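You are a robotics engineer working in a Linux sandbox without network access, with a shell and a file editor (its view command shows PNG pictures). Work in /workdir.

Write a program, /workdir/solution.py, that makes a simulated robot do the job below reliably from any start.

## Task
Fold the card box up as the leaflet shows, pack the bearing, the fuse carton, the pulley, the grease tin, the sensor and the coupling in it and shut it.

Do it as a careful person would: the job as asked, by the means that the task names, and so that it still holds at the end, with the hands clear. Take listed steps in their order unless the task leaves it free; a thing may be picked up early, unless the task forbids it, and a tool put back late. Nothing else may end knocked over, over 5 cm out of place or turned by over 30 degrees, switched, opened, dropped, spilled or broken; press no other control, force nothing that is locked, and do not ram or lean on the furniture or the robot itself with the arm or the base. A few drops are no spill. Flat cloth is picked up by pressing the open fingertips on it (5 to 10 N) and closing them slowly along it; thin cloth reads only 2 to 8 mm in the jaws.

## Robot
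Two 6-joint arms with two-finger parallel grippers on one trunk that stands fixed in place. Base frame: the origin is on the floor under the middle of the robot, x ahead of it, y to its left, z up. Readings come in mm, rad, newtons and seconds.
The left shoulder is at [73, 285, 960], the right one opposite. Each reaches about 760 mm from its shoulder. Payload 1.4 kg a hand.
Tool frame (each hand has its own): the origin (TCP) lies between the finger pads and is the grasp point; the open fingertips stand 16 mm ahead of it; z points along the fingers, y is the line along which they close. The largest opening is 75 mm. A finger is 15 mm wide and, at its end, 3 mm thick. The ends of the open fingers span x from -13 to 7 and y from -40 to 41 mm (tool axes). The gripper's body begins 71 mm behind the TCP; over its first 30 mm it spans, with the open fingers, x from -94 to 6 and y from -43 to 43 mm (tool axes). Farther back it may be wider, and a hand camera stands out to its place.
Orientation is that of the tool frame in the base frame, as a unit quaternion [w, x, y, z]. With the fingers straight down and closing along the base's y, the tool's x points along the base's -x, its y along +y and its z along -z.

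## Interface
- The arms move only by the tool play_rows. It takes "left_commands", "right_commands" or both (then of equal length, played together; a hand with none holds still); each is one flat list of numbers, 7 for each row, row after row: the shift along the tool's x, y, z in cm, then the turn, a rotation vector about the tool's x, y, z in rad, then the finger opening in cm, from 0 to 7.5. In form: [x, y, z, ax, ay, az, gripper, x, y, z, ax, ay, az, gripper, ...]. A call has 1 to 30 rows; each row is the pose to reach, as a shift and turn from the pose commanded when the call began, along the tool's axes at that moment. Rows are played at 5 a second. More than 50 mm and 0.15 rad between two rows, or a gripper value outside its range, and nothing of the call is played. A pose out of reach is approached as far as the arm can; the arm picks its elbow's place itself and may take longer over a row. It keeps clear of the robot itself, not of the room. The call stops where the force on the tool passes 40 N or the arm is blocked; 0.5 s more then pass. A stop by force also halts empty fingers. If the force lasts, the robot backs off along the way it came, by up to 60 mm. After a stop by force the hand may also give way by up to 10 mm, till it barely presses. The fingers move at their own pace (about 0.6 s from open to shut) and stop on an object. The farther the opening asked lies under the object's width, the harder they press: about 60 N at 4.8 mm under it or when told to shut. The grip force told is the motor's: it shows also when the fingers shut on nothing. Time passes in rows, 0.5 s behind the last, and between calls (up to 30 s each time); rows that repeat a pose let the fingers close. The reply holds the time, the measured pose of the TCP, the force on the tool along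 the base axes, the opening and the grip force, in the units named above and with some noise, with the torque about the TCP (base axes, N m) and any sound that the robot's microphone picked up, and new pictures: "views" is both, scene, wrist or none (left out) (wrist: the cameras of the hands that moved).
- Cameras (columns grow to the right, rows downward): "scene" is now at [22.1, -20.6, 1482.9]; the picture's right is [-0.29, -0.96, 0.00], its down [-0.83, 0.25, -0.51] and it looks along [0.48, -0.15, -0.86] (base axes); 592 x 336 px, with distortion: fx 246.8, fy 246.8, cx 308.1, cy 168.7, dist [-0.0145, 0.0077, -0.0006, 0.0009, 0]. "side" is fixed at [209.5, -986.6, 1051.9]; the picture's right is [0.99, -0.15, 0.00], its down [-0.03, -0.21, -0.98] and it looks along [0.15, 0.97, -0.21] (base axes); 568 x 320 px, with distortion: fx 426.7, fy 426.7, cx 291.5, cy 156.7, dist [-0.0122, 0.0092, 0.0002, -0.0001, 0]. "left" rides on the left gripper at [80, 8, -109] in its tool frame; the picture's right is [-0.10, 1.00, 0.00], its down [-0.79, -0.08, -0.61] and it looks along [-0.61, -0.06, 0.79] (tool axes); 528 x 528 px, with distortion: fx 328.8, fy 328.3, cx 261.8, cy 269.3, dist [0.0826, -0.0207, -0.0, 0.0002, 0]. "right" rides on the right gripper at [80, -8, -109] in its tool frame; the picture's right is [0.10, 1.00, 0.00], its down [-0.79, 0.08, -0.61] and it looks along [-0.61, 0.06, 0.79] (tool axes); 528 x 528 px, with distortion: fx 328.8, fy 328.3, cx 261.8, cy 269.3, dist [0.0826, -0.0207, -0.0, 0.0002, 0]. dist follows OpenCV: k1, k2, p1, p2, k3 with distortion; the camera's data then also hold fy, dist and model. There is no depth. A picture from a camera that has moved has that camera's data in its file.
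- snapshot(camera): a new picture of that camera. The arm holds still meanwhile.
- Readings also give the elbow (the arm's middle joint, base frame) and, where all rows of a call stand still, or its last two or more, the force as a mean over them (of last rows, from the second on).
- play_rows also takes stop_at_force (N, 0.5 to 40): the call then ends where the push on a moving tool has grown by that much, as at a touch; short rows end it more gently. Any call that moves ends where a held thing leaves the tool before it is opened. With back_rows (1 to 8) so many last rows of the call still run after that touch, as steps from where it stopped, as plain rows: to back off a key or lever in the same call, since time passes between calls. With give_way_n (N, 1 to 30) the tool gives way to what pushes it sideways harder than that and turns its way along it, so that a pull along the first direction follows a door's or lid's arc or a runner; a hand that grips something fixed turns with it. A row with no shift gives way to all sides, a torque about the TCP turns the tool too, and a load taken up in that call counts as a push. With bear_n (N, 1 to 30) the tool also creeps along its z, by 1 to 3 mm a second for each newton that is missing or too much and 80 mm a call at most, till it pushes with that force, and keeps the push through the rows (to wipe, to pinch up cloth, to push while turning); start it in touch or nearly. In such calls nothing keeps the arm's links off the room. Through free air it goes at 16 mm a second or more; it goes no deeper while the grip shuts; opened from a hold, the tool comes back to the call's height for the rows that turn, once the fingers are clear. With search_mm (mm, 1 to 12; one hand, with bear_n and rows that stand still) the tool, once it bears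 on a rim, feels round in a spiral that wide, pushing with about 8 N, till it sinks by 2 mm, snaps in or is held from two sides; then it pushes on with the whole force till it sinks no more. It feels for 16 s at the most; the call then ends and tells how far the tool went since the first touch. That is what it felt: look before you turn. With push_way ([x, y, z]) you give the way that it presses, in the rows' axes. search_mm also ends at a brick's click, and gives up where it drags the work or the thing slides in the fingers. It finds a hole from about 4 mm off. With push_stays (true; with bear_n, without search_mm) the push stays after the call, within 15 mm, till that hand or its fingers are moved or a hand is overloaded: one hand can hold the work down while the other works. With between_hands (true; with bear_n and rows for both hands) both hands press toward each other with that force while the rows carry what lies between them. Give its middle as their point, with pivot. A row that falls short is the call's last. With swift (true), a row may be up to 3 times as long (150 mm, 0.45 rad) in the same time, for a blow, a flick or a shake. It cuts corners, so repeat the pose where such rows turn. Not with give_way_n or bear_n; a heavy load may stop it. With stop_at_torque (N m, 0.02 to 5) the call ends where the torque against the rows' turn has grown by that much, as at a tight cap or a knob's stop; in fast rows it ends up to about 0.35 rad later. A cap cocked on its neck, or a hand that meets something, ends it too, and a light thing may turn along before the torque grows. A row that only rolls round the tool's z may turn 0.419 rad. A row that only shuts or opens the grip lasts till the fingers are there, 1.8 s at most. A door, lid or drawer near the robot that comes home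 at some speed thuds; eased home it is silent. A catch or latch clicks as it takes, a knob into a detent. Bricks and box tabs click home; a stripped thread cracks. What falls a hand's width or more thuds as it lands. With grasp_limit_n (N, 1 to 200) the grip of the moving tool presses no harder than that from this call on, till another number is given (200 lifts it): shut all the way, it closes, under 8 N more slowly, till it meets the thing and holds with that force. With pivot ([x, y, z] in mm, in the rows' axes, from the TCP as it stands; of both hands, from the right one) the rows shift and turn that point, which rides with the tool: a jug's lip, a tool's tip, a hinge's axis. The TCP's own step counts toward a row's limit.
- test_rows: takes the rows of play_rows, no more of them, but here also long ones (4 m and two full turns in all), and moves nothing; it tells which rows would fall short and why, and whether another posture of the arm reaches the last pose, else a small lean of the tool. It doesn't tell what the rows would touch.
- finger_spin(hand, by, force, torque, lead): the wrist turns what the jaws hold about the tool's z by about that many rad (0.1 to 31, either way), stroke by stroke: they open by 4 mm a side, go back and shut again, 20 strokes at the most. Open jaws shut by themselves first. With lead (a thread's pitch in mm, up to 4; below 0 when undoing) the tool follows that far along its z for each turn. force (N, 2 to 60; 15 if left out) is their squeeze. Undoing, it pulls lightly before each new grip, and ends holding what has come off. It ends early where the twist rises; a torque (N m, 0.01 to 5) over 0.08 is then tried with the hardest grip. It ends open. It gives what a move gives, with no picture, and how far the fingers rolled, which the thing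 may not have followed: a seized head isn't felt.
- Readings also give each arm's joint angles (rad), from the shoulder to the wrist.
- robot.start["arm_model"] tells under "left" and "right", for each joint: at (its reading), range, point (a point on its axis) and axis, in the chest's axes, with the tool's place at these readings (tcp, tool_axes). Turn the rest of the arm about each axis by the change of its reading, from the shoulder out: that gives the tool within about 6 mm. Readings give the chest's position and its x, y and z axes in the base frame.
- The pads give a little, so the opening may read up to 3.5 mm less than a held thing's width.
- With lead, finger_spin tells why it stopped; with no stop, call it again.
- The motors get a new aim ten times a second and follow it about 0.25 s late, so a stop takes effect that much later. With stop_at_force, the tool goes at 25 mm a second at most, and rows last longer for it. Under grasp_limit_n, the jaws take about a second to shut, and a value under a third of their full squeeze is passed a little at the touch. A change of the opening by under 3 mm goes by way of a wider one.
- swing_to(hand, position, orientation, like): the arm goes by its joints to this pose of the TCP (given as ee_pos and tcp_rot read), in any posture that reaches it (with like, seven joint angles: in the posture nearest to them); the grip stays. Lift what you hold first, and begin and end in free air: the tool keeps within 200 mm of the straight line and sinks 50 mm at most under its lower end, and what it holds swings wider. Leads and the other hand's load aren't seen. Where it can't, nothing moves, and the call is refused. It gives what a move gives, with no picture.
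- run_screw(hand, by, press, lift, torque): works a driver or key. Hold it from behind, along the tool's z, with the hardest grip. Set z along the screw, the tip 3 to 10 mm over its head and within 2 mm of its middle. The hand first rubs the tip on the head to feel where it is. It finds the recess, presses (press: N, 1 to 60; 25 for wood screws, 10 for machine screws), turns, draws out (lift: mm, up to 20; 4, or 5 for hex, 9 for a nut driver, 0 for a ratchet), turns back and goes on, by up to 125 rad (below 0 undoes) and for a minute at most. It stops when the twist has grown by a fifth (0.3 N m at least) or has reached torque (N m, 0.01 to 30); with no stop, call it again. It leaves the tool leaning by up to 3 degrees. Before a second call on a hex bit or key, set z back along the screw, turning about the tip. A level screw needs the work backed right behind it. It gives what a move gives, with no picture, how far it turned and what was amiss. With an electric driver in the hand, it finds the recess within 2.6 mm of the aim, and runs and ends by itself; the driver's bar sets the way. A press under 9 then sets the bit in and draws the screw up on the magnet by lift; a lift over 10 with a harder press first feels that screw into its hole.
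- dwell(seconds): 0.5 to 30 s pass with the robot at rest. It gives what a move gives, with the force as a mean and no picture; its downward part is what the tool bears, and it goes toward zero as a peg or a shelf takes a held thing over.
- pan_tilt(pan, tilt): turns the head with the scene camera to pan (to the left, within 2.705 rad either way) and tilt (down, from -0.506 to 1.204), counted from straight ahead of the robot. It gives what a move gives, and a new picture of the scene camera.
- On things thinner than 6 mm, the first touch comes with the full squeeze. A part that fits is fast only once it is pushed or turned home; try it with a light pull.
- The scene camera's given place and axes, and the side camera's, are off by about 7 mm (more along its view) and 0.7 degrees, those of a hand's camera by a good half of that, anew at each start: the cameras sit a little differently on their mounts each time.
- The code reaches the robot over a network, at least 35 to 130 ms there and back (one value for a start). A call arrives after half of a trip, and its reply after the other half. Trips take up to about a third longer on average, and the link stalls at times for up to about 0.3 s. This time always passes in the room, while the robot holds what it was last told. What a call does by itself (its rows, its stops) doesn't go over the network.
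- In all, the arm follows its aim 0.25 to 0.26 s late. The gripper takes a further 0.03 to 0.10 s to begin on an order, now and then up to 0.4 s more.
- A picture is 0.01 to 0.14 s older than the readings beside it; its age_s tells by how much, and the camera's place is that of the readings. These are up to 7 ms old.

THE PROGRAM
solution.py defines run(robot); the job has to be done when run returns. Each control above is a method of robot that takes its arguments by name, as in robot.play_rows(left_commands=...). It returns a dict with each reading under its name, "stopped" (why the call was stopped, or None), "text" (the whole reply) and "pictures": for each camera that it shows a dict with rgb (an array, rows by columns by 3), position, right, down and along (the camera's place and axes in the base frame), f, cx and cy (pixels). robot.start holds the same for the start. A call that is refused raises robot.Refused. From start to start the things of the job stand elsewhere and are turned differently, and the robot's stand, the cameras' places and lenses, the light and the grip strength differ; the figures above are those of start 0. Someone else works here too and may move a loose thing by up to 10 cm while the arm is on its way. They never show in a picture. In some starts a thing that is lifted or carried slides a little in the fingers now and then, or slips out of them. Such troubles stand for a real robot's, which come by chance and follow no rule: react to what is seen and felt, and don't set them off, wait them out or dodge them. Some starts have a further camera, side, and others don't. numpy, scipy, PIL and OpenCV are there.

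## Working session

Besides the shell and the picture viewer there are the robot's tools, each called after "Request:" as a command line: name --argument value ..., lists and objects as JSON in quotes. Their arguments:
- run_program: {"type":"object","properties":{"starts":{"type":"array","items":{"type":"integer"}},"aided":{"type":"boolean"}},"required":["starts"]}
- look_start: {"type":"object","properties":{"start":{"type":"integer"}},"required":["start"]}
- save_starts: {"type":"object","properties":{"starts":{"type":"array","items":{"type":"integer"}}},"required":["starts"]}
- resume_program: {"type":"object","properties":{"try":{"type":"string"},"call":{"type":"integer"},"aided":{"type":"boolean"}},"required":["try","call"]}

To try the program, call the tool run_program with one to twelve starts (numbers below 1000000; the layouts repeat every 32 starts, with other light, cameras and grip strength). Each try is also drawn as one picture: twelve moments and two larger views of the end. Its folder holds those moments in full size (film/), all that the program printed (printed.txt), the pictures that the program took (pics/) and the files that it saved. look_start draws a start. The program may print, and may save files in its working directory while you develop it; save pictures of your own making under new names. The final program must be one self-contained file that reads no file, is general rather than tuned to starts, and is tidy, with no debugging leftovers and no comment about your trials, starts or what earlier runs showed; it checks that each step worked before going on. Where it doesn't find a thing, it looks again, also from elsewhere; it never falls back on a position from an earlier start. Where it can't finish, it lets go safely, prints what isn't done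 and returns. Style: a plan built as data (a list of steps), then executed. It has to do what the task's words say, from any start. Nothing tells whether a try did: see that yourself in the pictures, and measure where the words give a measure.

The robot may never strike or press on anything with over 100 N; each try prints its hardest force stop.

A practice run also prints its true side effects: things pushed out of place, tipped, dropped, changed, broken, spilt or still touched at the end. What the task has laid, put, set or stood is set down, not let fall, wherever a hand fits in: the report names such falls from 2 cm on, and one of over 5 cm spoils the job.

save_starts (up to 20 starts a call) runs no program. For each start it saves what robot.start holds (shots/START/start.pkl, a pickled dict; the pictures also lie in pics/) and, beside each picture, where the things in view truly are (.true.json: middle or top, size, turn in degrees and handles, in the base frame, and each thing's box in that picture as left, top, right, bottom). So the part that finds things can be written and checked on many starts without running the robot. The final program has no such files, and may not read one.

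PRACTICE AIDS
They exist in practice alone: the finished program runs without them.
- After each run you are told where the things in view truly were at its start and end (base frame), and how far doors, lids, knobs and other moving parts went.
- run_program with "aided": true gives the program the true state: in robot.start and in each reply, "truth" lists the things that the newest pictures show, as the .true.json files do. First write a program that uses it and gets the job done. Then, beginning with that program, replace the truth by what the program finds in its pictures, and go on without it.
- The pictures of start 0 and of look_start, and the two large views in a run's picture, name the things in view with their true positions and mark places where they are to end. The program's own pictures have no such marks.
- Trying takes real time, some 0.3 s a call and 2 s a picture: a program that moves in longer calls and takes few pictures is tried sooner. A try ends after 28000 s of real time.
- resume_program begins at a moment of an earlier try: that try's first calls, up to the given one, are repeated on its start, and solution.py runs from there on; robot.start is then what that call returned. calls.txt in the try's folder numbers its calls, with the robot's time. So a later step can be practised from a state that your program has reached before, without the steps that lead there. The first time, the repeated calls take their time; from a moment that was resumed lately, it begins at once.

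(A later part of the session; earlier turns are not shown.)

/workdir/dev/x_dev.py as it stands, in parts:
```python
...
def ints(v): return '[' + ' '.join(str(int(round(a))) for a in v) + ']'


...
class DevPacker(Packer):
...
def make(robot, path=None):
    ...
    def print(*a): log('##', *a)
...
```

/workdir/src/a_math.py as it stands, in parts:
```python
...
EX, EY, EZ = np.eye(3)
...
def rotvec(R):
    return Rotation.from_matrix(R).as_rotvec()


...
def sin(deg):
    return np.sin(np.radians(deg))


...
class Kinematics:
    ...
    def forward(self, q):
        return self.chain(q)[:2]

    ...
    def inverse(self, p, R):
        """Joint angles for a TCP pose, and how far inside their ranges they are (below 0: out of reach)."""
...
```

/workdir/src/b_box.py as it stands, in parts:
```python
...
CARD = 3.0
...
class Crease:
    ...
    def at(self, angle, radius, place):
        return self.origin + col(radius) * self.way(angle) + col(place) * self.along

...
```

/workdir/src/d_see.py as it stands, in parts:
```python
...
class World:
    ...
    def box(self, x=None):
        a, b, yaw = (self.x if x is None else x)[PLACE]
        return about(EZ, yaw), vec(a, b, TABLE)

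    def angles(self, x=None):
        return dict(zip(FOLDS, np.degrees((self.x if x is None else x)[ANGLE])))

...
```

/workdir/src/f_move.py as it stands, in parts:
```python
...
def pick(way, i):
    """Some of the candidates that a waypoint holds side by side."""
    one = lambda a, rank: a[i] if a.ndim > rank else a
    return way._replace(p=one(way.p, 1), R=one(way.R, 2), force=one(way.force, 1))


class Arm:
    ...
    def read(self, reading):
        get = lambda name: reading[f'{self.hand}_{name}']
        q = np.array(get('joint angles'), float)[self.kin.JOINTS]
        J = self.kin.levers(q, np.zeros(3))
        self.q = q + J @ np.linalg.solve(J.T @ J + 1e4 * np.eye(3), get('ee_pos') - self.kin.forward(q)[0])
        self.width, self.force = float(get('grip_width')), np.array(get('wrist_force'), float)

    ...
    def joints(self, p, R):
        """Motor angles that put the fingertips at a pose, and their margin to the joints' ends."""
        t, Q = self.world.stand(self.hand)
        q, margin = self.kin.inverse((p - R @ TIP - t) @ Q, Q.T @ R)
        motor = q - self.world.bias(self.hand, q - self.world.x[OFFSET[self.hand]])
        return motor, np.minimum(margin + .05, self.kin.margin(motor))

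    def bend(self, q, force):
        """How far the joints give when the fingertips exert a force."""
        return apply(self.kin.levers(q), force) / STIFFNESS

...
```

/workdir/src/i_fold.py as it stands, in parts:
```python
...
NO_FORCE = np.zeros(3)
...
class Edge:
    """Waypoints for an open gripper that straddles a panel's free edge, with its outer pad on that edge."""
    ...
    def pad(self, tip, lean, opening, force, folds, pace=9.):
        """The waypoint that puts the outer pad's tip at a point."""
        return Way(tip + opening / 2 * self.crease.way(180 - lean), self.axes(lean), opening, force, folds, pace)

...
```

```bash
cd /workdir; cat > /tmp/q.py <<'E'
exec(open('/workdir/dev/lib.py').read())
class R_: start = {'time_s': 0}
c, l, f, p, plan = make(R_, '/workdir/runs/065_start3/state_34.pkl')
V = {'A45': (lambda a: 45 - a * .5, 9, 24.), 'B7r': (lambda a: 7 - a, 8, 48.), 'C6': (lambda a: 6, 7, 60.), 'D45s': (lambda a: 45, 6.5, 24.), 'E7r11': (lambda a: 7 - a, 12, 48.), 'F20s': (lambda a: 20, 7, 30.)}
fold='side_r'; radius=49.2
edge = Edge(fold, c.world.angles(), radius, (0,), 16); out = edge.crease.out
def way(angle, beyond, height, force, v, pace=8.):
    tip = edge.crease.at(angle, radius, edge.place) + beyond * out
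    tip[:, 2] = np.maximum(tip[:, 2] + height - CARD / 2, 0) + 5 * abs(sin(edge.tilt))
    return edge.pad(tip, V[v][0](angle), V[v][2], force, {fold: angle}, pace)
w0=way(0,10,30,NO_FORCE,'B7r'); i=np.argmin(np.abs(w0.R[:,:,2]-[-.12,.17,-.98]).sum(1)+np.abs(w0.R[:,:,0]-[.02,.98,.17]).sum(1))
a=c.arms['right']
for v in V:
    H=V[v][1]; q0=c.joints('right',pick(way(0,0,0,NO_FORCE,v),i))
    for w in (way(0,0,0,-5*EZ-(H+2)*out,v), way(16,0,0,2*EZ-H*out,v)):
        w=pick(w,i); q=c.joints('right',w); t=q+a.bend(q,c.world.box()[0]@w.force)
        (p0,R0),(p1,R1)=a.kin.forward(q0),a.kin.forward(t)
        print(v, ints(p1-p0), round(np.linalg.norm(p1-p0)), round(np.linalg.norm(rotvec(R0.T@R1)),2), ints((t-q0)*1000), 'margin', round(float(a.kin.inverse(p1,R1)[1]),2), np.round(t,2).tolist())
E
python3 /tmp/q.py; cat runs/018_start30/printed.txt | cut -c1-150 | head -32; grep -B3 -A1 "blocked" runs/044_start30/printed.txt runs/026_start30/printed.txt | cut -c1-220
```

```text
A45 [-23 33 15] 43 0.16 [35 9 -26 -51 -108 -14] margin 0.26 [1.03, 0.76, 2.12, -0.68, 1.28, -1.8]
A45 [0 63 82] 103 0.18 [54 -91 -163 121 -20 -63] margin 0.21 [1.05, 0.66, 1.98, -0.51, 1.37, -1.85]
B7r [-11 61 15] 64 0.24 [32 9 -22 -183 -111 -39] margin 0.19 [1.14, 0.97, 1.3, 0.41, 1.57, -1.87]
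B7r [6 67 36] 76 0.09 [61 319 -763 462 74 -10] margin 0.03 [1.17, 1.28, 0.56, 1.05, 1.76, -1.84]
C6 [-11 54 9] 56 0.21 [29 12 -17 -164 -102 -35] margin 0.2 [1.15, 1.0, 1.23, 0.48, 1.59, -1.86]
C6 [6 60 55] 82 0.24 [23 -46 -59 -129 -42 -32] margin 0.2 [1.14, 0.95, 1.19, 0.52, 1.65, -1.86]
D45s [-21 21 1] 29 0.11 [27 14 -16 -16 -84 -6] margin 0.26 [1.02, 0.76, 2.13, -0.65, 1.3, -1.8]
D45s [0 42 67] 79 0.22 [23 -70 -38 -86 -59 -24] margin 0.25 [1.02, 0.68, 2.11, -0.72, 1.33, -1.81]
E7r11 [-13 91 37] 99 0.36 [45 0 -39 -272 -143 -56] margin 0.17 [1.16, 0.96, 1.29, 0.32, 1.54, -1.89]
E7r11 [5 96 51] 109 0.14 [74 309 -775 371 51 -28] margin 0.02 [1.18, 1.27, 0.55, 0.96, 1.73, -1.86]
F20s [-14 44 14] 49 0.18 [29 12 -19 -118 -104 -26] margin 0.19 [1.1, 0.8, 1.69, 0.04, 1.48, -1.87]
F20s [5 58 65] 87 0.25 [24 -55 -54 -124 -56 -31] margin 0.18 [1.09, 0.74, 1.66, 0.04, 1.53, -1.87]
side32 8 dp 51 dR 0.135 dq [ 0.1  5.8  2.7  3.7  6.6 -1.4] at [ 0.6 -6.7  0.1] [ 1.5 -0.5  7.7]
side32 12 dp 74 dR 0.203 dq [ 0.2  7.9  4.1  6.3 10.5 -2.4] at [ 1.9 -7.1 -1.8] [-0.9  0.  12.7]
side32 14 dp 85 dR 0.236 dq [ 0.   8.9  4.9  7.2 12.3 -2.8] at [ 1.6 -8.6 -2.6] [-0.4  0.  14.2]
side32 16 dp 97 dR 0.272 dq [ 0.1 10.   5.6  8.6 14.2 -3.3] at [ 2.  -8.6 -3.2] [ 1.9  1.1 16.3]
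side32 18 dp 108 dR 0.306 dq [-0.1 11.   6.3  9.9 16.2 -3.8] at [  1.1 -10.7  -4.2] [ 1.7  0.8 18.6]
side32 20 dp 119 dR 0.341 dq [-0.2 12.1  6.9 11.2 18.1 -4.3] at [  1.2 -11.7  -4.9] [ 1.1 -0.8 20.1]
side32 22 dp 129 dR 0.373 dq [-0.1 13.2  7.1 12.6 20.  -4.9] at [  3.2 -12.3  -6.6] [ 2.3  0.8 21.6]
side32 24 dp 140 dR 0.409 dq [-0.3 14.2  7.7 14.1 22.  -5.4] at [  2.1 -14.5  -7.8] [ 0.   1.1 22.7]
side32 26 dp 151 dR 0.446 dq [ 0.1 15.4  8.4 15.5 23.9 -5.7] at [  4.7 -11.9  -8.2] [ 3.3  2.1 25. ]
side32 28 dp 160 dR 0.477 dq [-0.2 16.   9.1 16.8 25.9 -6.3] at [  3.6 -15.6 -11.1] [ 1.   0.7 25.2]
   !! 38 ['stopped in row 1 (right hand): the arm was blocked (hand on something outside); the commanded pose is now the measured one']
TROUBLE 31 stopped in row 1 (right hand): the arm was blocked (hand on something outside); the commanded pose is now the measured one
back30 8 dp 62 dR 0.153 dq [-0.8  5.   6.2  4.  -2.5  0. ] at [-0.2 -4.9  2.6] [-1.4  1.1 16.1]
back30 12 dp 88 dR 0.236 dq [-0.8  7.3  7.3  8.8 -2.7  0. ] at [ 0.6 -5.5  0.9] [-2.1 -0.2 20.7]
back30 14 dp 98 dR 0.268 dq [-0.9  8.4  7.6 10.7 -2.8 -0.2] at [ 2.5 -8.2 -1.6] [-1.2  0.5 22. ]
back30 16 dp 111 dR 0.308 dq [-1.   9.5  8.3 12.9 -2.7 -0.2] at [ 2.8 -9.3 -2.6] [ 0.1  0.6 22.1]
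back30 18 dp 124 dR 0.348 dq [-1.  10.6  9.1 14.9 -2.6 -0.3] at [  2.7 -10.   -3.1] [-1.   1.3 24.4]
back30 20 dp 136 dR 0.39 dq [-1.1 11.6  9.8 17.4 -2.7 -0.3] at [  2.6 -10.7  -4.4] [-1.3  0.8 24.5]
back30 22 dp 145 dR 0.421 dq [-1.2 11.9 10.4 19.7 -2.9 -0.4] at [  4.5 -12.8  -9.3] [-1.   0.4 25.6]
   !! 49 ['stopped in row 1 (right hand): the arm was blocked (hand on something outside); the commanded pose is now the measured one']
TROUBLE 24 stopped in row 1 (right hand): the arm was blocked (hand on something outside); the commanded pose is now the measured one
upright 8 dp 37 dR 0.053 dq [-0.9  5.4  2.5 -5.1  4.3  0.2] at [  7.9 -16.5  -0.9] [ 2.2  0.8 14.4]
upright 12 dp 53 dR 0.092 dq [-0.6  7.4  4.2 -4.9  6.2  0.1] at [  8.9 -15.8  -2.4] [ 2.6  1.4 17.1]
upright 14 dp 60 dR 0.113 dq [-0.5  8.5  4.6 -4.6  7.5 -0. ] at [  9.6 -16.4  -3.5] [-2.5 -3.4 18.7]
upright 16 dp 68 dR 0.132 dq [-0.6  9.9  4.3 -3.9  8.2 -0.2] at [ 10.2 -17.4  -4.7] [ 3.2  3.4 20.9]
upright 18 dp 77 dR 0.155 dq [-0.6 11.   5.1 -3.8  9.3 -0.3] at [ 10.1 -17.4  -5. ] [ 0.4  2.5 22.6]
upright 20 dp 85 dR 0.175 dq [-0.9 12.7  4.6 -2.9 10.  -0.5] at [  9.6 -19.5  -6.1] [-2.1 -0.9 24.1]
upright 22 dp 93 dR 0.196 dq [-0.6 13.7  5.2 -2.7 11.1 -0.6] at [ 10.9 -18.8  -6.9] [ 0.8  2.1 25.6]
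upright 24 dp 102 dR 0.219 dq [-0.8 14.6  6.5 -2.7 12.1 -0.8] at [ 10.  -19.   -7.4] [ 3.6  4.1 28.5]
   !! 61 ['stopped in row 1 (right hand): the arm was blocked (hand on something outside); the commanded pose is now the measured one']
TROUBLE 26 stopped in row 1 (right hand): the arm was blocked (hand on something outside); the commanded pose is now the measured one
runs/044_start30/printed.txt-> raise the back wall: left cost 0.64 p [  0 296   5] z [ 34 -13 -93] x [-94  -5 -34] hold [-36 -22   5] [ 30  47 -83] [ 28 -88 -40] 0.9s
runs/044_start30/printed.txt:   !! 212 ['stopped in row 10 (right hand): the arm was blocked (hand on something outside); the commanded pose is now the measured one']
runs/044_start30/printed.txt-Traceback (most recent call last):
--
runs/044_start30/printed.txt-    ~~~~~~~~~^^^^^^^^^^^^^^^^^^^
runs/044_start30/printed.txt-  File "solution.py", line 664, in play
runs/044_start30/printed.txt-    raise Trouble(reply['stopped'] or 'a pose was out of reach')
runs/044_start30/printed.txt:<run_path>.Trouble: stopped in row 10 (right hand): the arm was blocked (hand on something outside); the commanded pose is now the measured one
--
runs/026_start30/printed.txt-> lift the side_r: right cost 0.00 p [128   0   2] z [ -10    0 -100] x [   0 -100    0] hold [-36   0   3] [ 11  18 -98] [ 85 -52   0] 7.3s
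runs/026_start30/printed.txt- 53 pry right at [128.6  -2.7  -0.3] err [ 1.  -2.7 -2.3] felt [ 0.2 -0.  -2.7] w 41.8 {side_l: 53} box [422, 59, 741] -92 0
runs/026_start30/printed.txt- 54 pry right at [116.1  -2.    0.4] err [-3.5 -2.  -1.7] felt [-13.    0.1  -2.5] w 43.2 {side_l: 53} box [422, 59, 741] -92 0
runs/026_start30/printed.txt:   !! 55 ['stopped in row 8 (right hand): the arm was blocked (hand on something outside); the commanded pose is now the measured one']
runs/026_start30/printed.txt-Traceback (most recent call last):
--
runs/026_start30/printed.txt-    ~~~~~~~~~^^^^^^^^^^^^^^^^^^^
runs/026_start30/printed.txt-  File "solution.py", line 657, in play
runs/026_start30/printed.txt-    raise Trouble(reply['stopped'] or 'a pose was out of reach')
runs/026_start30/printed.txt:<run_path>.Trouble: stopped in row 8 (right hand): the arm was blocked (hand on something outside); the commanded pose is now the measured one
```

```bash
cd /workdir; wc -l src/*.py dev/*.py; cat src/i_fold.py
```

```text
   168 src/a_math.py
   109 src/b_box.py
    62 src/c_shape.py
   369 src/d_see.py
   117 src/e_things.py
    96 src/f_move.py
   218 src/g_cell.py
   238 src/h_look.py
   704 src/i_fold.py
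   133 src/j_pack.py
    57 src/k_plan.py
    11 dev/an1.py
    13 dev/an2.py
    67 dev/base0.py
   195 dev/c_see0.py
    37 dev/cal1.py
    30 dev/cal2.py
    39 dev/cal3.py
    36 dev/cal4.py
    13 dev/cal5.py
   221 dev/e_exp.py
    39 dev/fake.py
    60 dev/flat.py
    19 dev/grip.py
    35 dev/lib.py
    37 dev/maps.py
    17 dev/mont.py
    20 dev/ortho0.py
    27 dev/ortho1.py
    30 dev/stations.py
    13 dev/t1.py
    14 dev/t2.py
    17 dev/t3.py
    18 dev/t4.py
    13 dev/t5.py
    31 dev/t_kin.py
    14 dev/tips.py
   123 dev/x_dev.py
  3460 total


# ---------------------------------------------------------------------------------------------
# Folding. Every fold is one hand's stroke while the other hand holds the base down. A stroke is
# laid out for many tool orientations side by side, and the best one that the arms can make is taken.
# ---------------------------------------------------------------------------------------------
FLEX = .55          # mm that the fingertips give for each newton, unseen by the motors
MOMENT = 1.2        # N mm that it takes to fold a crease, for each mm of its length
CREASE_LENGTH = {'side': 146, 'ear': 43, 'front': 186, 'top': 179, 'inner': 179, 'back': 184, 'lid': 176, 'wing': 132, 'tuck': 165}
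NO_FORCE = np.zeros(3)
FRONT = ['front', 'top', 'inner', 'ear_fl', 'ear_fr']
Stroke = namedtuple('Stroke', 'cost ways touching hold held', defaults=(None, None))
Stroke.__doc__ = """Candidates side by side, the panels they may touch, the other hand's kind of hold, and for how many waypoints it lasts."""
Holds = namedtuple('Holds', 'cost way balls told touching free')
FINGER_ENDS = fingers(0)[fingers(0)[:, 2] > 12] - [*TIP, 0]


def moment(fold):
    return MOMENT * CREASE_LENGTH[fold.split('_')[0]]


def rest(peak):
    """The angle to which a crease springs back once it has been folded this far."""
    return max(0, .55 * (peak - 11))


def leaning(toward, lean, camera):
    """Tool axes with the wrist leaning that many degrees toward a level direction."""
    return aim(-(unit(toward) * col(sin(lean)) + EZ * col(cos(lean))), camera)


def finger_balls(p, R, grip):
    return placed(fingers(grip) - [*TIP, 0], p, R)


def extent(R, direction):
    """How far the shut fingertips reach from their middle in a direction."""
    return (apply(inv(R), direction) @ FINGER_ENDS[:, :3].T + FINGER_ENDS[:, 3]).max(-1)


def overlap(balls, panel, angles):
    """How far spheres that lie over a panel reach past its outer face."""
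    R, t = panel_poses(angles)[panel]
    local, radius, (low, high) = (balls[..., :3] - t) @ R, balls[..., 3:], BOUNDS[NAMES.index(panel)]
    over = ((local[..., :2] > low[:2] - radius / 2) & (local[..., :2] < high[:2] + radius / 2)).all(-1)
    return np.where(over, local[..., 2] + radius[..., 0], -50).max(-1)


def pinching(hold):
    """Whether a hold pinches a wall, rather than pressing on the base."""
    return bool((abs(hold.p[..., 2] - 30) < 15).all())


class Slid(Trouble):
    """The box was slid in place of a step, which is to be begun anew."""


class Edge:
    """Waypoints for an open gripper that straddles a panel's free edge, with its outer pad on that edge."""

    def __init__(self, fold, angles, radius, places, stiffness):
        self.fold, self.crease, self.radius = fold, Crease(fold, angles), radius
        self.place, self.flip, self.tilt = grid(places, (1, -1), (0, -10, 10, -20, 20, -30, 30, -38, 38))
        self.cost = np.square(self.tilt / stiffness) + abs(self.place - places[0]) / 100

    def axes(self, lean):
        return leaning(self.crease.out, lean, col(self.flip) * self.crease.along) @ ry(self.tilt)

    def pad(self, tip, lean, opening, force, folds, pace=9.):
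        """The waypoint that puts the outer pad's tip at a point."""
        return Way(tip + opening / 2 * self.crease.way(180 - lean), self.axes(lean), opening, force, folds, pace)

    def way(self, angle, beyond, height, force, pace=8.):
        tip = self.crease.at(angle, self.radius, self.place) + beyond * self.crease.out
        tip[:, 2] = np.maximum(tip[:, 2] + height - CARD / 2, 0) + 5 * abs(sin(self.tilt))
        return self.pad(tip, 8, 48., force, {self.fold: angle}, pace)

    def lift(self, start, end, squeeze, sink):
        """The stroke from one angle to another; the pad's tip goes more and more beneath the edge."""
        return [self.way(angle, 0, -max(sink, np.clip(angle / 3 - 8, 0, 13)), np.interp(angle, (0, 9, 40, 80), (.3, 2, 2, 0)) * EZ
                         - np.interp(angle, (29, 60), (squeeze, 1.25 * moment(self.fold) / self.radius)) * self.crease.out, 8 + angle / 8)
                for angle in start + (end - start) * np.linspace(0, 1, 4 + int(min(end, 50) / 6)) ** 1.5]


class Folder:
    def __init__(self, cell, lookout):
        self.cell, self.world, self.lookout = cell, cell.world, lookout
        self.homes = []                             # distances ahead and turns of the box that suit the present step
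        self.holder, self.holding = None, None      # the hand that holds the base, and its waypoint
        self.hand, self.choice = None, None         # the hand that works, and which candidate it follows

    def presses(self, weight, hand):
        """Ways for a hand's shut fingers to press the base down, and what each costs."""
        arm = self.cell.arms[hand]
        Rb, tb = self.world.box()
        outward = (tb - arm.kin.foot) @ Rb
        x, y, tilt, lean, roll = grid((-54, -36, -18, 0, 18, 36, 54), (-44, -22, 0, 22, 44), (-10, 0, 12, 24, 34),
                                      (-26, -14, 0, 14, 26), (-90, -45, 0, 45, 90))
        R = about(EZ, np.arctan2(outward[1], outward[0])) @ ry(-tilt) @ rx(lean) @ rz(roll) @ DOWN
        p, cost = vec(x, y, CARD + extent(R, -EZ)), np.hypot(x, y) / 250 + abs(tilt - 6) / 50 + abs(lean) / 50 + abs(roll) / 400
        if hand == self.holder and not pinching(self.holding):
            p[0], R[0], cost[0] = self.holding.p, self.holding.R, -.3
        return *self.bearable(hand, cost, Way(p, R, 0., -weight * EZ), .88), ['base']

    def bearable(self, hand, cost, press, most):
        """Presses with their force cut to a share of what the arm can exert there, and the cost of that."""
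        arm, q = self.cell.arms[hand], self.cell.joints(hand, press)
        share = np.minimum(1, most * LAG / arm.lag(q, arm.bend(q, press.force @ self.world.box()[0].T)))
        return cost + 2 * (1 - share), press._replace(force=press.force * col(share))

    def pinches(self, walls, hand=None):
        """Ways to pinch one of the walls from above, and what each costs."""
        angles = self.world.angles()
        wall, place, flip, tilt = grid(range(len(walls)), (0, -25, 25, -45, 45), (1, -1), (0, -15, 15, -28, 28, -40, 40, -50, 50))
        middle, along, up = (np.array(part)[wall.astype(int)] for part in zip(*[
            (crease.at(angles[name], 30, 0) + 3.4 * EY * (name == 'front'), crease.along, crease.way(angles[name]))
            for name in walls for crease in [Crease(name, angles)]]))
        pinch = Way(middle + col(place) * along, aim(-up, col(flip) * along) @ ry(tilt), 0., -5 * EZ + 0 * up)
        return np.square(tilt / 30) + abs(place) / 150 + wall / 5, pinch, [*walls, *FRONT]

    def corners(self, hand):
        """Ways to press on an end of the front wall's top, with the wrist leaning out of the lid's way."""
        side, lean, swing, roll = grid((1, -1), (30, 38, 46), (0, 20, 40), range(0, 360, 30))
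        out = vec(side * cos(swing), -sin(swing), 0)
        R = leaning(out, lean, rz(roll) @ EY)
        ends = placed(FINGER_ENDS, 0 * out, R)
        lowest = ends[..., 2] - ends[..., 3]
        weight = np.exp(lowest.min(-1, keepdims=True) - lowest)
        touch = (col(weight) * ends[..., :3]).sum(1) / col(weight.sum(1))
        p = vec(side * 77 - touch[:, 0], -73.5 - touch[:, 1], 52.2 - lowest.min(-1))
        cost = swing / 60 + abs(lean - 36) / 40 + abs(sin(roll)) / 2
        return *self.bearable(hand, cost, Way(p, R, 0., vec(-1.5 * side, 2.5, -15)), .76), FRONT

    def holds(self, hand, kind, ways):
        """The holds of a kind that a hand can reach and keep during a stroke, best first."""
        cell, (cost, hold, touching) = self.cell, kind(hand)
        q, push, strain = cell.solve(hand, [hold, self.braced(hold, max(ways, key=lambda way: np.hypot(*way.force[:2])))])
        good = np.flatnonzero(np.isfinite(strain))
        good = good[np.argsort(cost[good])]
        balls = cell.arms[hand].body(q[0, good], 30 * pinching(hold))
        return Holds(cost[good], pick(hold, good), balls, q[0, good] + push[1, good], touching, np.ones(len(good), bool))

    def fitting(self, hand, holds, some, ways):
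        """Those of some holds that keep clear of the room, and of the card as a stroke folds it."""
        keep = (self.cell.room(holds.balls[some]) > 8) & (plate_gap(body(self.world.kin[hand], holds.told[some], 0)) > 10)
        for way in ways[::-3]:
            if keep.any():
                keep[keep] = self.cell.card_room(holds.balls[some[keep]], way.folds, holds.touching) > (9 if holds.way.p[0, 2] < 45 else 2)
        holds.free[some[~keep]] = False
        return some[keep]

    @staticmethod
    def steady(hold, ways):
        """Whether the base stays flat on the table under the held and the working force."""
        weight = -hold.force[..., 2:]
        centres = [(weight * hold.p[..., :2] - way.force[2] * way.p[:2] + way.force[:2] * way.p[2]) / (weight - way.force[2]) for way in ways]
        return (np.abs(centres) < (82, 68)).all((0, -1)) | (hold.p[..., 2] > 20)

    @staticmethod
    def braced(hold, way):
        """The hold, leaning against the working hand's push."""
        return hold._replace(force=hold.force - .65 * way.force * [1, 1, 0])

    def workable(self, hand, cost, ways, touching):
        """The best few candidates of a stroke that this hand can make."""
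        q, push, strain = self.cell.solve(hand, ways)
        cost = cost + strain + .3 * (hand == self.holder)
        order, found = np.argsort(cost)[:np.isfinite(cost).sum()], []
        while len(order) and len(found) < 14:
            some, order = order[:30], order[30:]
            found += list(some[self.cell.clear(hand, ways, q[:, some], push[:, some], touching)])
        return [(cost[i], hand, i, q[:, i], push[:, i]) for i in found]

    def choose(self, stroke):
        """The price, hand and candidate with which a stroke is best made, and the other hand's hold if it needs one."""
        (cost, ways, touching, kind, held), arms, holds, best = stroke, self.cell.arms, {}, (np.inf,)
        options = sorted((option for hand in HANDS for option in self.workable(hand, cost, ways, touching)), key=lambda o: o[0])
        if options and not kind:
            return *options[0][:3], None
        for price, hand, i, q, push in options:
            other, these = OTHER[hand], [pick(way, i) for way in ways[:held]]
            if price + .25 > best[0]:
                break
            if other not in holds:
                holds[other] = self.holds(other, kind, these)
            choices = holds[other]
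            swept = thinned(np.array([arms[hand].body(a, way.grip) for a, way in zip(q, these)]))
            commanded = thinned(np.array([body(arms[hand].kin, a, way.grip) for a, way in zip(q + push, these)]))
            left = np.flatnonzero(choices.free & self.steady(choices.way, these))
            left = left[gap(choices.balls[left][:, [-20, -17, -14, -13, -11, -10]], swept[swept[:, 3] > 14]) > 12]
            while len(left) and price + choices.cost[left[0]] < best[0]:
                some, left = left[:50], left[50:]
                some = some[gap(choices.balls[some, -40:], swept) > 12]
                some = self.fitting(other, choices, some, these)
                room = gap(choices.balls[some], swept)
                total = np.where(room > 12, price + choices.cost[some] + np.maximum(30 - room, 0) / 30, np.inf)
                total[gap(body(arms[other].kin, choices.told[some], 0), commanded) < 9] = np.inf
                if len(some) and total.min() < best[0]:
                    best = total.min(), hand, i, pick(choices.way, some[total.argmin()])
        return best

    def hold(self, hand, way):
        """Press the base down with one hand's shut fingers."""
        cell = self.cell
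        if hand == self.holder and np.allclose(way.p, self.holding.p) and np.allclose(way.R, self.holding.R):
            if way.force[2] != self.holding.force[2]:
                cell.move({hand: [way]})
        else:
            self.let_go()
            above = way._replace(p=way.p + (-55 * way.R[:, 2] if pinching(way) else 25 * EZ), grip=(30. + way.grip / 2) * pinching(way), force=NO_FORCE)
            if gap(cell.arms[OTHER[hand]].body(), cell.arms[hand].body(cell.joints(hand, way), 0)) < 50:
                cell.park(OTHER[hand])
            cell.reach(hand, above)
            cell.settle(hand)
            self.lookout.glance(hand)
            if pinching(way):
                cell.move({hand: [above._replace(p=way.p, pace=12), *[way._replace(force=NO_FORCE)] * 3, way]})
            else:
                cell.move({hand: [above._replace(p=way.p + 5 * EZ, pace=10), above._replace(p=way.p, pace=3), way._replace(force=-2 * EZ), way]})
        self.holder, self.holding = hand, way

    def let_go(self):
        if self.holder:
            hand, way, self.holder = self.holder, self.holding._replace(force=NO_FORCE), None
            free, out = way._replace(grip=24. * pinching(way), pace=13), -55 * way.R[:, 2] if pinching(way) else 30 * EZ
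            self.cell.move({hand: [way, free, free._replace(p=way.p + out / 8, force=EZ), free._replace(p=way.p + out)]})

    def withdraw(self):
        """Bring both hands clear of whatever they touch; a part that one of them holds is set down first."""
        cell = self.cell
        for hand in sorted(HANDS, key=lambda hand: hand == self.holder):
            arm = cell.arms[hand]
            try:
                here = Way(*cell.at(hand), arm.grip, pace=12)
                if hand == cell.load and arm.width > 12:
                    cell.move({hand: [here._replace(p=vec(*here.p[:2], 8), pace=5)]}, stop_at_force=12)
            except Trouble:
                pass
            try:
                here = Way(*cell.at(hand), min(arm.width + 12, 75) if arm.width > 1.5 else 0., pace=12)
                if hand == cell.load or cell.card_room(arm.body(arm.q)) < 8:
                    cell.move({hand: [here, here, here._replace(p=here.p - 45 * here.R[:, 2] + 20 * EZ)]}, grasp_limit_n=200)
            except Trouble:
                pass
        self.holder = cell.load = None

    def on_base(self, weight):
        return partial(self.presses, weight)
< truncated lines 289-489 >
...     return hinge + radius * crease.way(front + total) - CARD / 2 * crease.way(front + total + 90)

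        def folds(front, total):
            return {'front': max(front, start), 'top': min(total, 88), 'inner': max(total - 88, 0)}

        def pushing(front, total, force):
            tip = on_flap(front, total, 26) - 3 * crease.way(front + total + 90) - 54 * crease.way(156)
            return edge.pad(tip, 24, 54., vec(0, *force), folds(front, total))

        def rolling(front, total, height, force):
            back = crease.at(front, height, edge.place) - CARD / 2 * crease.way(front + 90)
            _, y, z = (on_flap(front, total, 33) - back)[0]
            return edge.pad(back, np.degrees(np.arctan2(z, y)), np.hypot(y, z), vec(0, *force), folds(front, total), 6.)

        rise = [pushing(start - 8, bent, (0, 0)), pushing(start, bent, (0, 0)), pushing(62, bent + 5, (1, -.5)),
                pushing(76, bent + 12, (2, -1.5)), pushing(86, max(bent + 15, 66), (2, -4))]
        above = rise[0]._replace(p=rise[0].p + 50 * EZ, pace=15)
        def squeezing(lean, gap, grip, height=17, down=0.):
            p = crease.at(90, height, edge.place) + (gap - CARD) / 2 * EY
            return Way(p, edge.axes(lean), grip, vec(0, 2, -down), folds(90, 180), 6.)

        over = [rolling(*row) for row in ((88, 85, 35, (2, -6)), (89, 105, 29, (2, -8)), (89, 125, 24, (2, -7)), (90, 145, 20, (2, -4)))]
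        rock = [squeezing(-8, 24, 24.), squeezing(-22, 14, 24.), squeezing(0, 10, 24.), squeezing(0, 10, 24., 65)._replace(force=NO_FORCE, pace=15)]
        self.begin(Stroke(edge.cost, [above, *rise, *over, *rock], FRONT, self.on_base(18)))
        self.work(*rise, *over, rock[0])
        self.cell.heard = ''
        for lean in (-8, -14, -20, -26, 0, -14, -22, -28):
            self.work(squeezing(lean, 14, 3., down=4))
            self.note(f"rock {lean}", rock[0])
            if 'click' in self.cell.heard:
                break
        self.work(*(way._replace(force=NO_FORCE) for way in (squeezing(lean, 14, 24.), *rock[2:])))
        self.world.assume(**ROLLED if 'click' in self.cell.heard else dict(front=55, top=70, inner=30))

    def raise_back(self, tip=13):
        """Tip the box by its front wall, pinch a wing with the other hand, and carry the lid up round the back crease."""
        crease, pivot = Crease('back', self.world.angles()), vec(0, -78, 0)
        side, slope, swing, flip = grid((1, -1), (30, 38, 22), (0, 15, 30, 45), (1, -1))
        out = vec(side * cos(slope), 0, sin(slope))
        R = aim(-out * col(cos(swing)) - EY * col(sin(swing)), col(flip) * EY)
        p = vec(side * 88, 198, CARD / 2) + 15 * out

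        def way(angle, share):
            Q = rx(angle)
            return Way(crease.origin + (p - crease.origin) @ Q.T, Q @ R, 0., share * moment('back') / 49 * crease.way(angle + 90), {'back': angle}, 14)

        def tipped(way):
            return way._replace(p=pivot + (way.p - pivot) @ rx(tip).T, R=rx(tip) @ way.R)

        entry = [tipped(Way(p + vec(side * beyond, 0, height), R, grip, NO_FORCE, {'back': 24}, 12))
                 for beyond, height, grip in ((45, 35, 50.), (45, -12, 50.), (0, -12, 50.), (0, -4, 0.), (0, -4, 0.))]
        arc = [way(*row) for row in ((26, .4), (42, .6), (58, .8), (74, .9), (88, 1.2))]
        back = [way(70, .4), way(53, 0)]
        leave = [back[-1]._replace(p=back[-1].p - beyond * back[-1].R[..., 2], grip=30.) for beyond in (0, 60)]
        self.begin(Stroke(abs(slope - 30) / 30 + abs(swing - 15) / 60, [*entry[:3], *arc, *leave], carried_by('back'), partial(self.pinches, ['front'])))
        self.cell.move({self.holder: [tipped(self.holding)._replace(force=-2 * EZ)]})
        self.cell.move({self.hand: [pick(way, self.choice) for way in entry]})
        self.note('pinched', entry[-1])
        self.work(*arc[:3])
        self.note('rising', arc[2])
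        self.work(*arc[3:])
        self.cell.wait(8)
        self.note('risen', arc[-1])
        self.work(*back, *leave)
        self.world.assume(back=40, lid=0)

    def twist(self, ear, end=148, radius=36):
        """Fold an ear: the fingers fork its top edge and the wrist turns it round its crease.

        The wrist cannot roll all the way with the ear; for the rest the fork is opened wider."""
        angles, side = self.world.angles(), PANELS[ear][0]
        start, settled, place = angles[ear], .59 * end, 121 if side == 'side_r' else -121
        flip, tilt, lean = grid((1, -1), (0, -12, 12, -24, 24), (0, -7, 7))

        def layout(first, lag):
            def way(angle, play=1.5, lift=0., wall=88., push=0., pace=12.):
                crease, facing = Crease(ear, {**angles, side: wall}), np.clip(angle, first, end - lag)
                up = crease.along * np.sign(crease.along[2])
                R = aim(-up, col(flip) * crease.way(facing)) @ rx(lean) @ ry(tilt)
                return Way(crease.at(angle, radius, place) + lift * up, R, CARD + play + 26 * abs(sin(facing - angle)),
                           push * crease.way(angle + 90), {side: wall, ear: angle}, pace)

            entry = [way(start, 26, 50, angles[side], pace=15), way(start, 26, 0, angles[side])]
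            arc = [way(a, push=moment(ear) / radius) for a in ((first + max(start, 0)) / 2, *np.linspace(max(first, start), end - lag, 6), end)]
            back = [way(a) for a in np.linspace(end - 18, settled, 3)]
            return entry + arc, back, [way(settled, 16), way(settled, 16, 50, pace=15)]

        layouts = [layout(*lags) for lags in ((24, 18), (42, 18), (12, 36), (50, 36))]
        arc, back, leave = layouts[self.begin(*(Stroke(np.square(tilt / 30) + abs(lean) / 14, arc + leave, [ear], self.on_base(12)) for arc, _, leave in layouts))]
        self.work(*arc)
        self.cell.wait(8)
        self.note('twisted', arc[-1])
        self.work(*back, *leave)
        self.world.assume(**{ear: settled})

    def wring(self, fold, end=161, radius=31, place=235):
        """Fold a wing of the raised lid: the fingers pinch it from above and the wrist turns it round its crease."""
        angles = self.world.angles()
        crease, start, settled = Crease(fold, angles), angles[fold], .59 * end
        tilt, ahead = grid((20, 12, 4, 28), (20, 32, 44))

        def way(angle, grip, lead=0., lift=0., pace=12.):
            R = aim(-crease.along, -crease.way(angle + lead)) @ ry(tilt)
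            return Way(crease.at(angle, radius, place + lift), R, grip, NO_FORCE, {fold: np.max(angle), 'tuck': -45 * (np.max(angle) > 125)}, pace)

        first = max(start, 44)
        lead = np.maximum(ahead - start, 0)
        entry = [way(start, 48., lead, 55, 15), way(start, 48., lead)]
        grasp = [way(start + lead / 2, 22., lead / 2), way(start + lead, 0.)]
        arc = [way(angle, 0.) for angle in np.linspace(first + 10, end, 7)]
        back = [way(angle, 0.) for angle in np.linspace(end - 18, settled, 3)]
        leave = [way(settled, 20.), way(settled, 20., 0, 55, 15)]
        self.begin(Stroke(abs(tilt - 20) / 30 + ahead / 100, [*entry, *arc, *leave], [fold, 'lid', 'tuck'], self.on_base(16)))
        self.work(*entry, *grasp)
        self.note('pinched', grasp[-1])
        self.work(*arc[:3])
        self.note('wringing', arc[2])
        self.work(*arc[3:])
        self.cell.wait(8)
        self.note('wrung', arc[-1])
        self.work(*back, *leave)
        self.world.assume(**{fold: settled})

    def bend_tuck(self, end=118):
        """Pinch the tuck and turn it forward; the lid is lowered meanwhile, which spares the wrist."""
        angles = self.world.angles()
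        place, flip, tilt = grid((0, -20, 20), (1, -1), (0, -15, 15, -30, 30))
        slope = angles['back'] + angles['lid']

        def way(tuck, grip, lowered=0., ahead=0., lift=0., pace=12.):
            folds = {'back': angles['back'] - lowered * .55, 'lid': angles['lid'] - lowered * .45, 'tuck': tuck}
            crease = Crease('tuck', {**angles, **folds})
            R = aim(-crease.way(tuck + ahead), col(flip) * EX) @ ry(tilt)
            return Way(crease.at(tuck, 14 + lift + 5 * abs(sin(tilt)), place), R, grip, NO_FORCE, folds, pace)

        start, lowered, settled = angles['tuck'], max(slope - 28, 0), .59 * end
        ahead = max(30 - start, 0)
        entry = [way(start, 60., 0, ahead, 70, 15), way(start, 60., 0, ahead)]
        grasp = [way(start + ahead / 2, 25., 0, ahead / 2), way(start + ahead, 0.)]
        arc = [way(start + ahead + t * (end - start - ahead), 0., t * lowered) for t in np.linspace(0, 1, 6)]
        back = [way(settled + 20, 0., lowered / 2), way(settled, 0., -8)]
        leave = [way(settled, 26.), way(settled, 26., 0, 0, 60, 15)]
        self.begin(Stroke(np.square(tilt / 30) + abs(place) / 100, [*entry, *arc, *back, *leave], ['tuck', 'lid'], self.on_base(14)))
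        self.work(*entry, *grasp, grasp[-1])
        self.note('pinched', grasp[-1])
        self.work(*arc)
        self.cell.wait(6)
        self.note('bent', arc[-1])
        self.work(*back, *leave)
        self.world.assume(tuck=settled)

    def shut(self, squeeze=112):
        """Straddle the lid's edge: one finger pushes the lid over, the other bends the tuck in behind the front wall."""
        angles = self.world.angles()
        place, flip, tilt, swing = grid((0, -20, 20), (1, -1), (0, -12, 12, -24, 24, -34, 34), (0, -20, 20))

        def way(rear, lean, grip, force, folds, pace=12.):
            """The waypoint with the rear pad's tip at a point, and the wrist leaning toward the front."""
            p = rear - grip / 2 * vec(0, cos(lean), sin(lean)) + vec(place, 0, 4 * abs(sin(tilt)))
            return Way(p, rx(lean) @ rz(swing) @ aim(-EZ, col(flip) * EX) @ ry(tilt), grip, force, folds, pace)

        def hooked(back, lid, force):
            folds = {'back': back, 'lid': lid}
            corner = Crease('lid', folds).at(lid, 144.3, 0)
            return way(corner + vec(0, 2, -30), 0, 75., -force * EY, folds)

        def on_lid(lid, radius):
            crease = Crease('lid', {'back': 90})
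            return crease.at(lid, radius, 0) - CARD / 2 * crease.way(lid + 90), crease.way(lid + 90)

        def pressing(lid, lean, force, off=0., pace=10.):
            rear, ahead = on_lid(lid, np.interp(lid, (20, 56, 80, 86), (112, 102, 102, 112)))
            return way(rear - off * ahead, lean, 75., force * ahead, {'back': 90, 'lid': lid}, pace)

        def guiding(lid, tuck, lean, force):
            folds = {'back': 90, 'lid': lid, 'tuck': tuck}
            (rear, ahead), crease = on_lid(lid, 102), Crease('tuck', folds)
            face = -crease.way(tuck + 90)
            grip = ((crease.origin - rear) @ face + CARD / 2) / (vec(0, -cos(lean), -sin(lean)) @ face)
            return way(rear, lean, grip, force * ahead + (tuck - angles['tuck']) / 12 * EY, folds, 6.)

        start, bent = angles['back'], angles['lid']
        first = hooked(start, bent, 0)
        entry = [first._replace(p=first.p + vec(0, 18, height), pace=15) for height in (85, 0)]
        rise = [hooked(start + t * (90 - start), bent + t * 8, 1.3 * t) for t in np.linspace(0, 1, 5)]
        over = [pressing(lid, lean, 1.8) for lid, lean in ((22, 0), (34, 0), (46, 3), (56, 7)) if lid > min(bent + 8, 50)]
        guide = [pressing(64, 10, 1.8), guiding(64, 92, 10, 1.8), guiding(64, squeeze, 10, 1.8), guiding(72, squeeze, 14, 1.8), guiding(78, squeeze - 4, 16, 2)]
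        down = [pressing(80, 4, 2, 0, 6), pressing(86, 4, 4, 0, 5), pressing(91, 4, 5, 0, 5)]
        leave = [pressing(90, 4, 0), pressing(90, 4, 0, 15, 6), pressing(90, 4, 0, 60)]
        held = [*entry, *rise, *over, *guide]
        self.begin(Stroke(np.square(tilt / 30) + abs(place) / 100 + abs(swing) / 30, [*held, *down, *leave], ['lid', 'tuck', *FRONT], self.corners, len(held)))
        self.work(*entry, *rise, *over)
        self.note('over', over[-1])
        for w in guide:
            self.work(w)
            self.note('guide', w)
        self.let_go()
        for w in down:
            self.work(w)
            self.note('down', w)
        self.cell.wait(12)
        self.note('pressed', down[-1])
        for w in leave:
            self.work(w)
            self.note('leave', w)
        self.world.assume(back=88, lid=91, tuck=88, wing_r=90, wing_l=90, ear_br=90, ear_bl=90)

    def carry(self, poses, walls):
        """Slide the box over the table through poses (x, y, turn), holding it by a wall."""
        Rb, tb = self.world.box()
        cost, pinch, touching = self.pinches(walls)
        pinch = pinch._replace(force=NO_FORCE)
        slide = []
        for *place, yaw in poses:
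            Q, t = Rb.T @ rz(yaw), (vec(*place, tb[2]) - tb) @ Rb
            slide.append(Way(pinch.p @ Q.T + t + EZ, Q @ pinch.R, 0., NO_FORCE, None, 16))
        entry = [pinch._replace(p=pinch.p + height * EZ, grip=30., pace=12) for height in (55, 0)]
        for count in range(len(slide), 0, -max(len(slide) // 5, 1)):
            leave = [slide[count - 1]._replace(p=slide[count - 1].p + height * EZ, grip=30.) for height in (0, 55)]
            price, *chosen = self.choose(Stroke(cost, [*entry, *slide[:count], *leave], touching))
            if np.isfinite(price):
                break
        else:
            raise Trouble('no hand can slide the box')
        self.engage(*chosen, entry[0])
        self.work(*entry, pinch, pinch)
        self.note('pinched', pinch)
        self.work(*slide[:count], slide[count - 1])
        self.note('slid', slide[count - 1])
        self.work(*leave)
        self.world.pose = poses[count - 1]

    def drag(self, poses):
        """Slide the box over the table through poses (x, y, turn), with the open fingertips pressed on its base."""
        Rb, tb = self.world.box()
        x, y, tilt, roll = grid((0, -25, 25), (0, -25, 25), (0, -15, 15, -30, 30), range(0, 360, 20))
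        R = rz(roll) @ DOWN @ ry(tilt)
        press = Way(vec(x, y, CARD + extent(R, -EZ)), R, 66., -13 * EZ, pace=3)
        slide, last = [], np.zeros(3)
        for *place, yaw in poses:
            Q, t = Rb.T @ rz(yaw), (vec(*place, tb[2]) - tb) @ Rb
            slide.append(Way(press.p @ Q.T + t, Q @ R, 66., press.force + 4.8 * (t - last) / (np.linalg.norm(t - last) + 1), None, 14))
            last = t
        above = press._replace(p=press.p + 60 * EZ, force=NO_FORCE, pace=15)
        free = slide[-1]._replace(force=NO_FORCE)
        price, *chosen = self.choose(Stroke(np.hypot(x, y) / 100 + abs(tilt) / 60, [above, press, *slide], ['base']))
        if not np.isfinite(price):
            raise Trouble('no hand can slide the blank')
        self.engage(*chosen, above)
        self.work(above._replace(p=press.p + 6 * EZ), press._replace(force=NO_FORCE), press._replace(force=-2 * EZ), press, *slide, free._replace(force=press.force))
        self.note('slid', free)
        self.work(free, free._replace(p=free.p + 4 * EZ, force=EZ), free._replace(p=free.p + 60 * EZ))
        self.world.pose = poses[-1]

    def note(self, *what):
        pass
```

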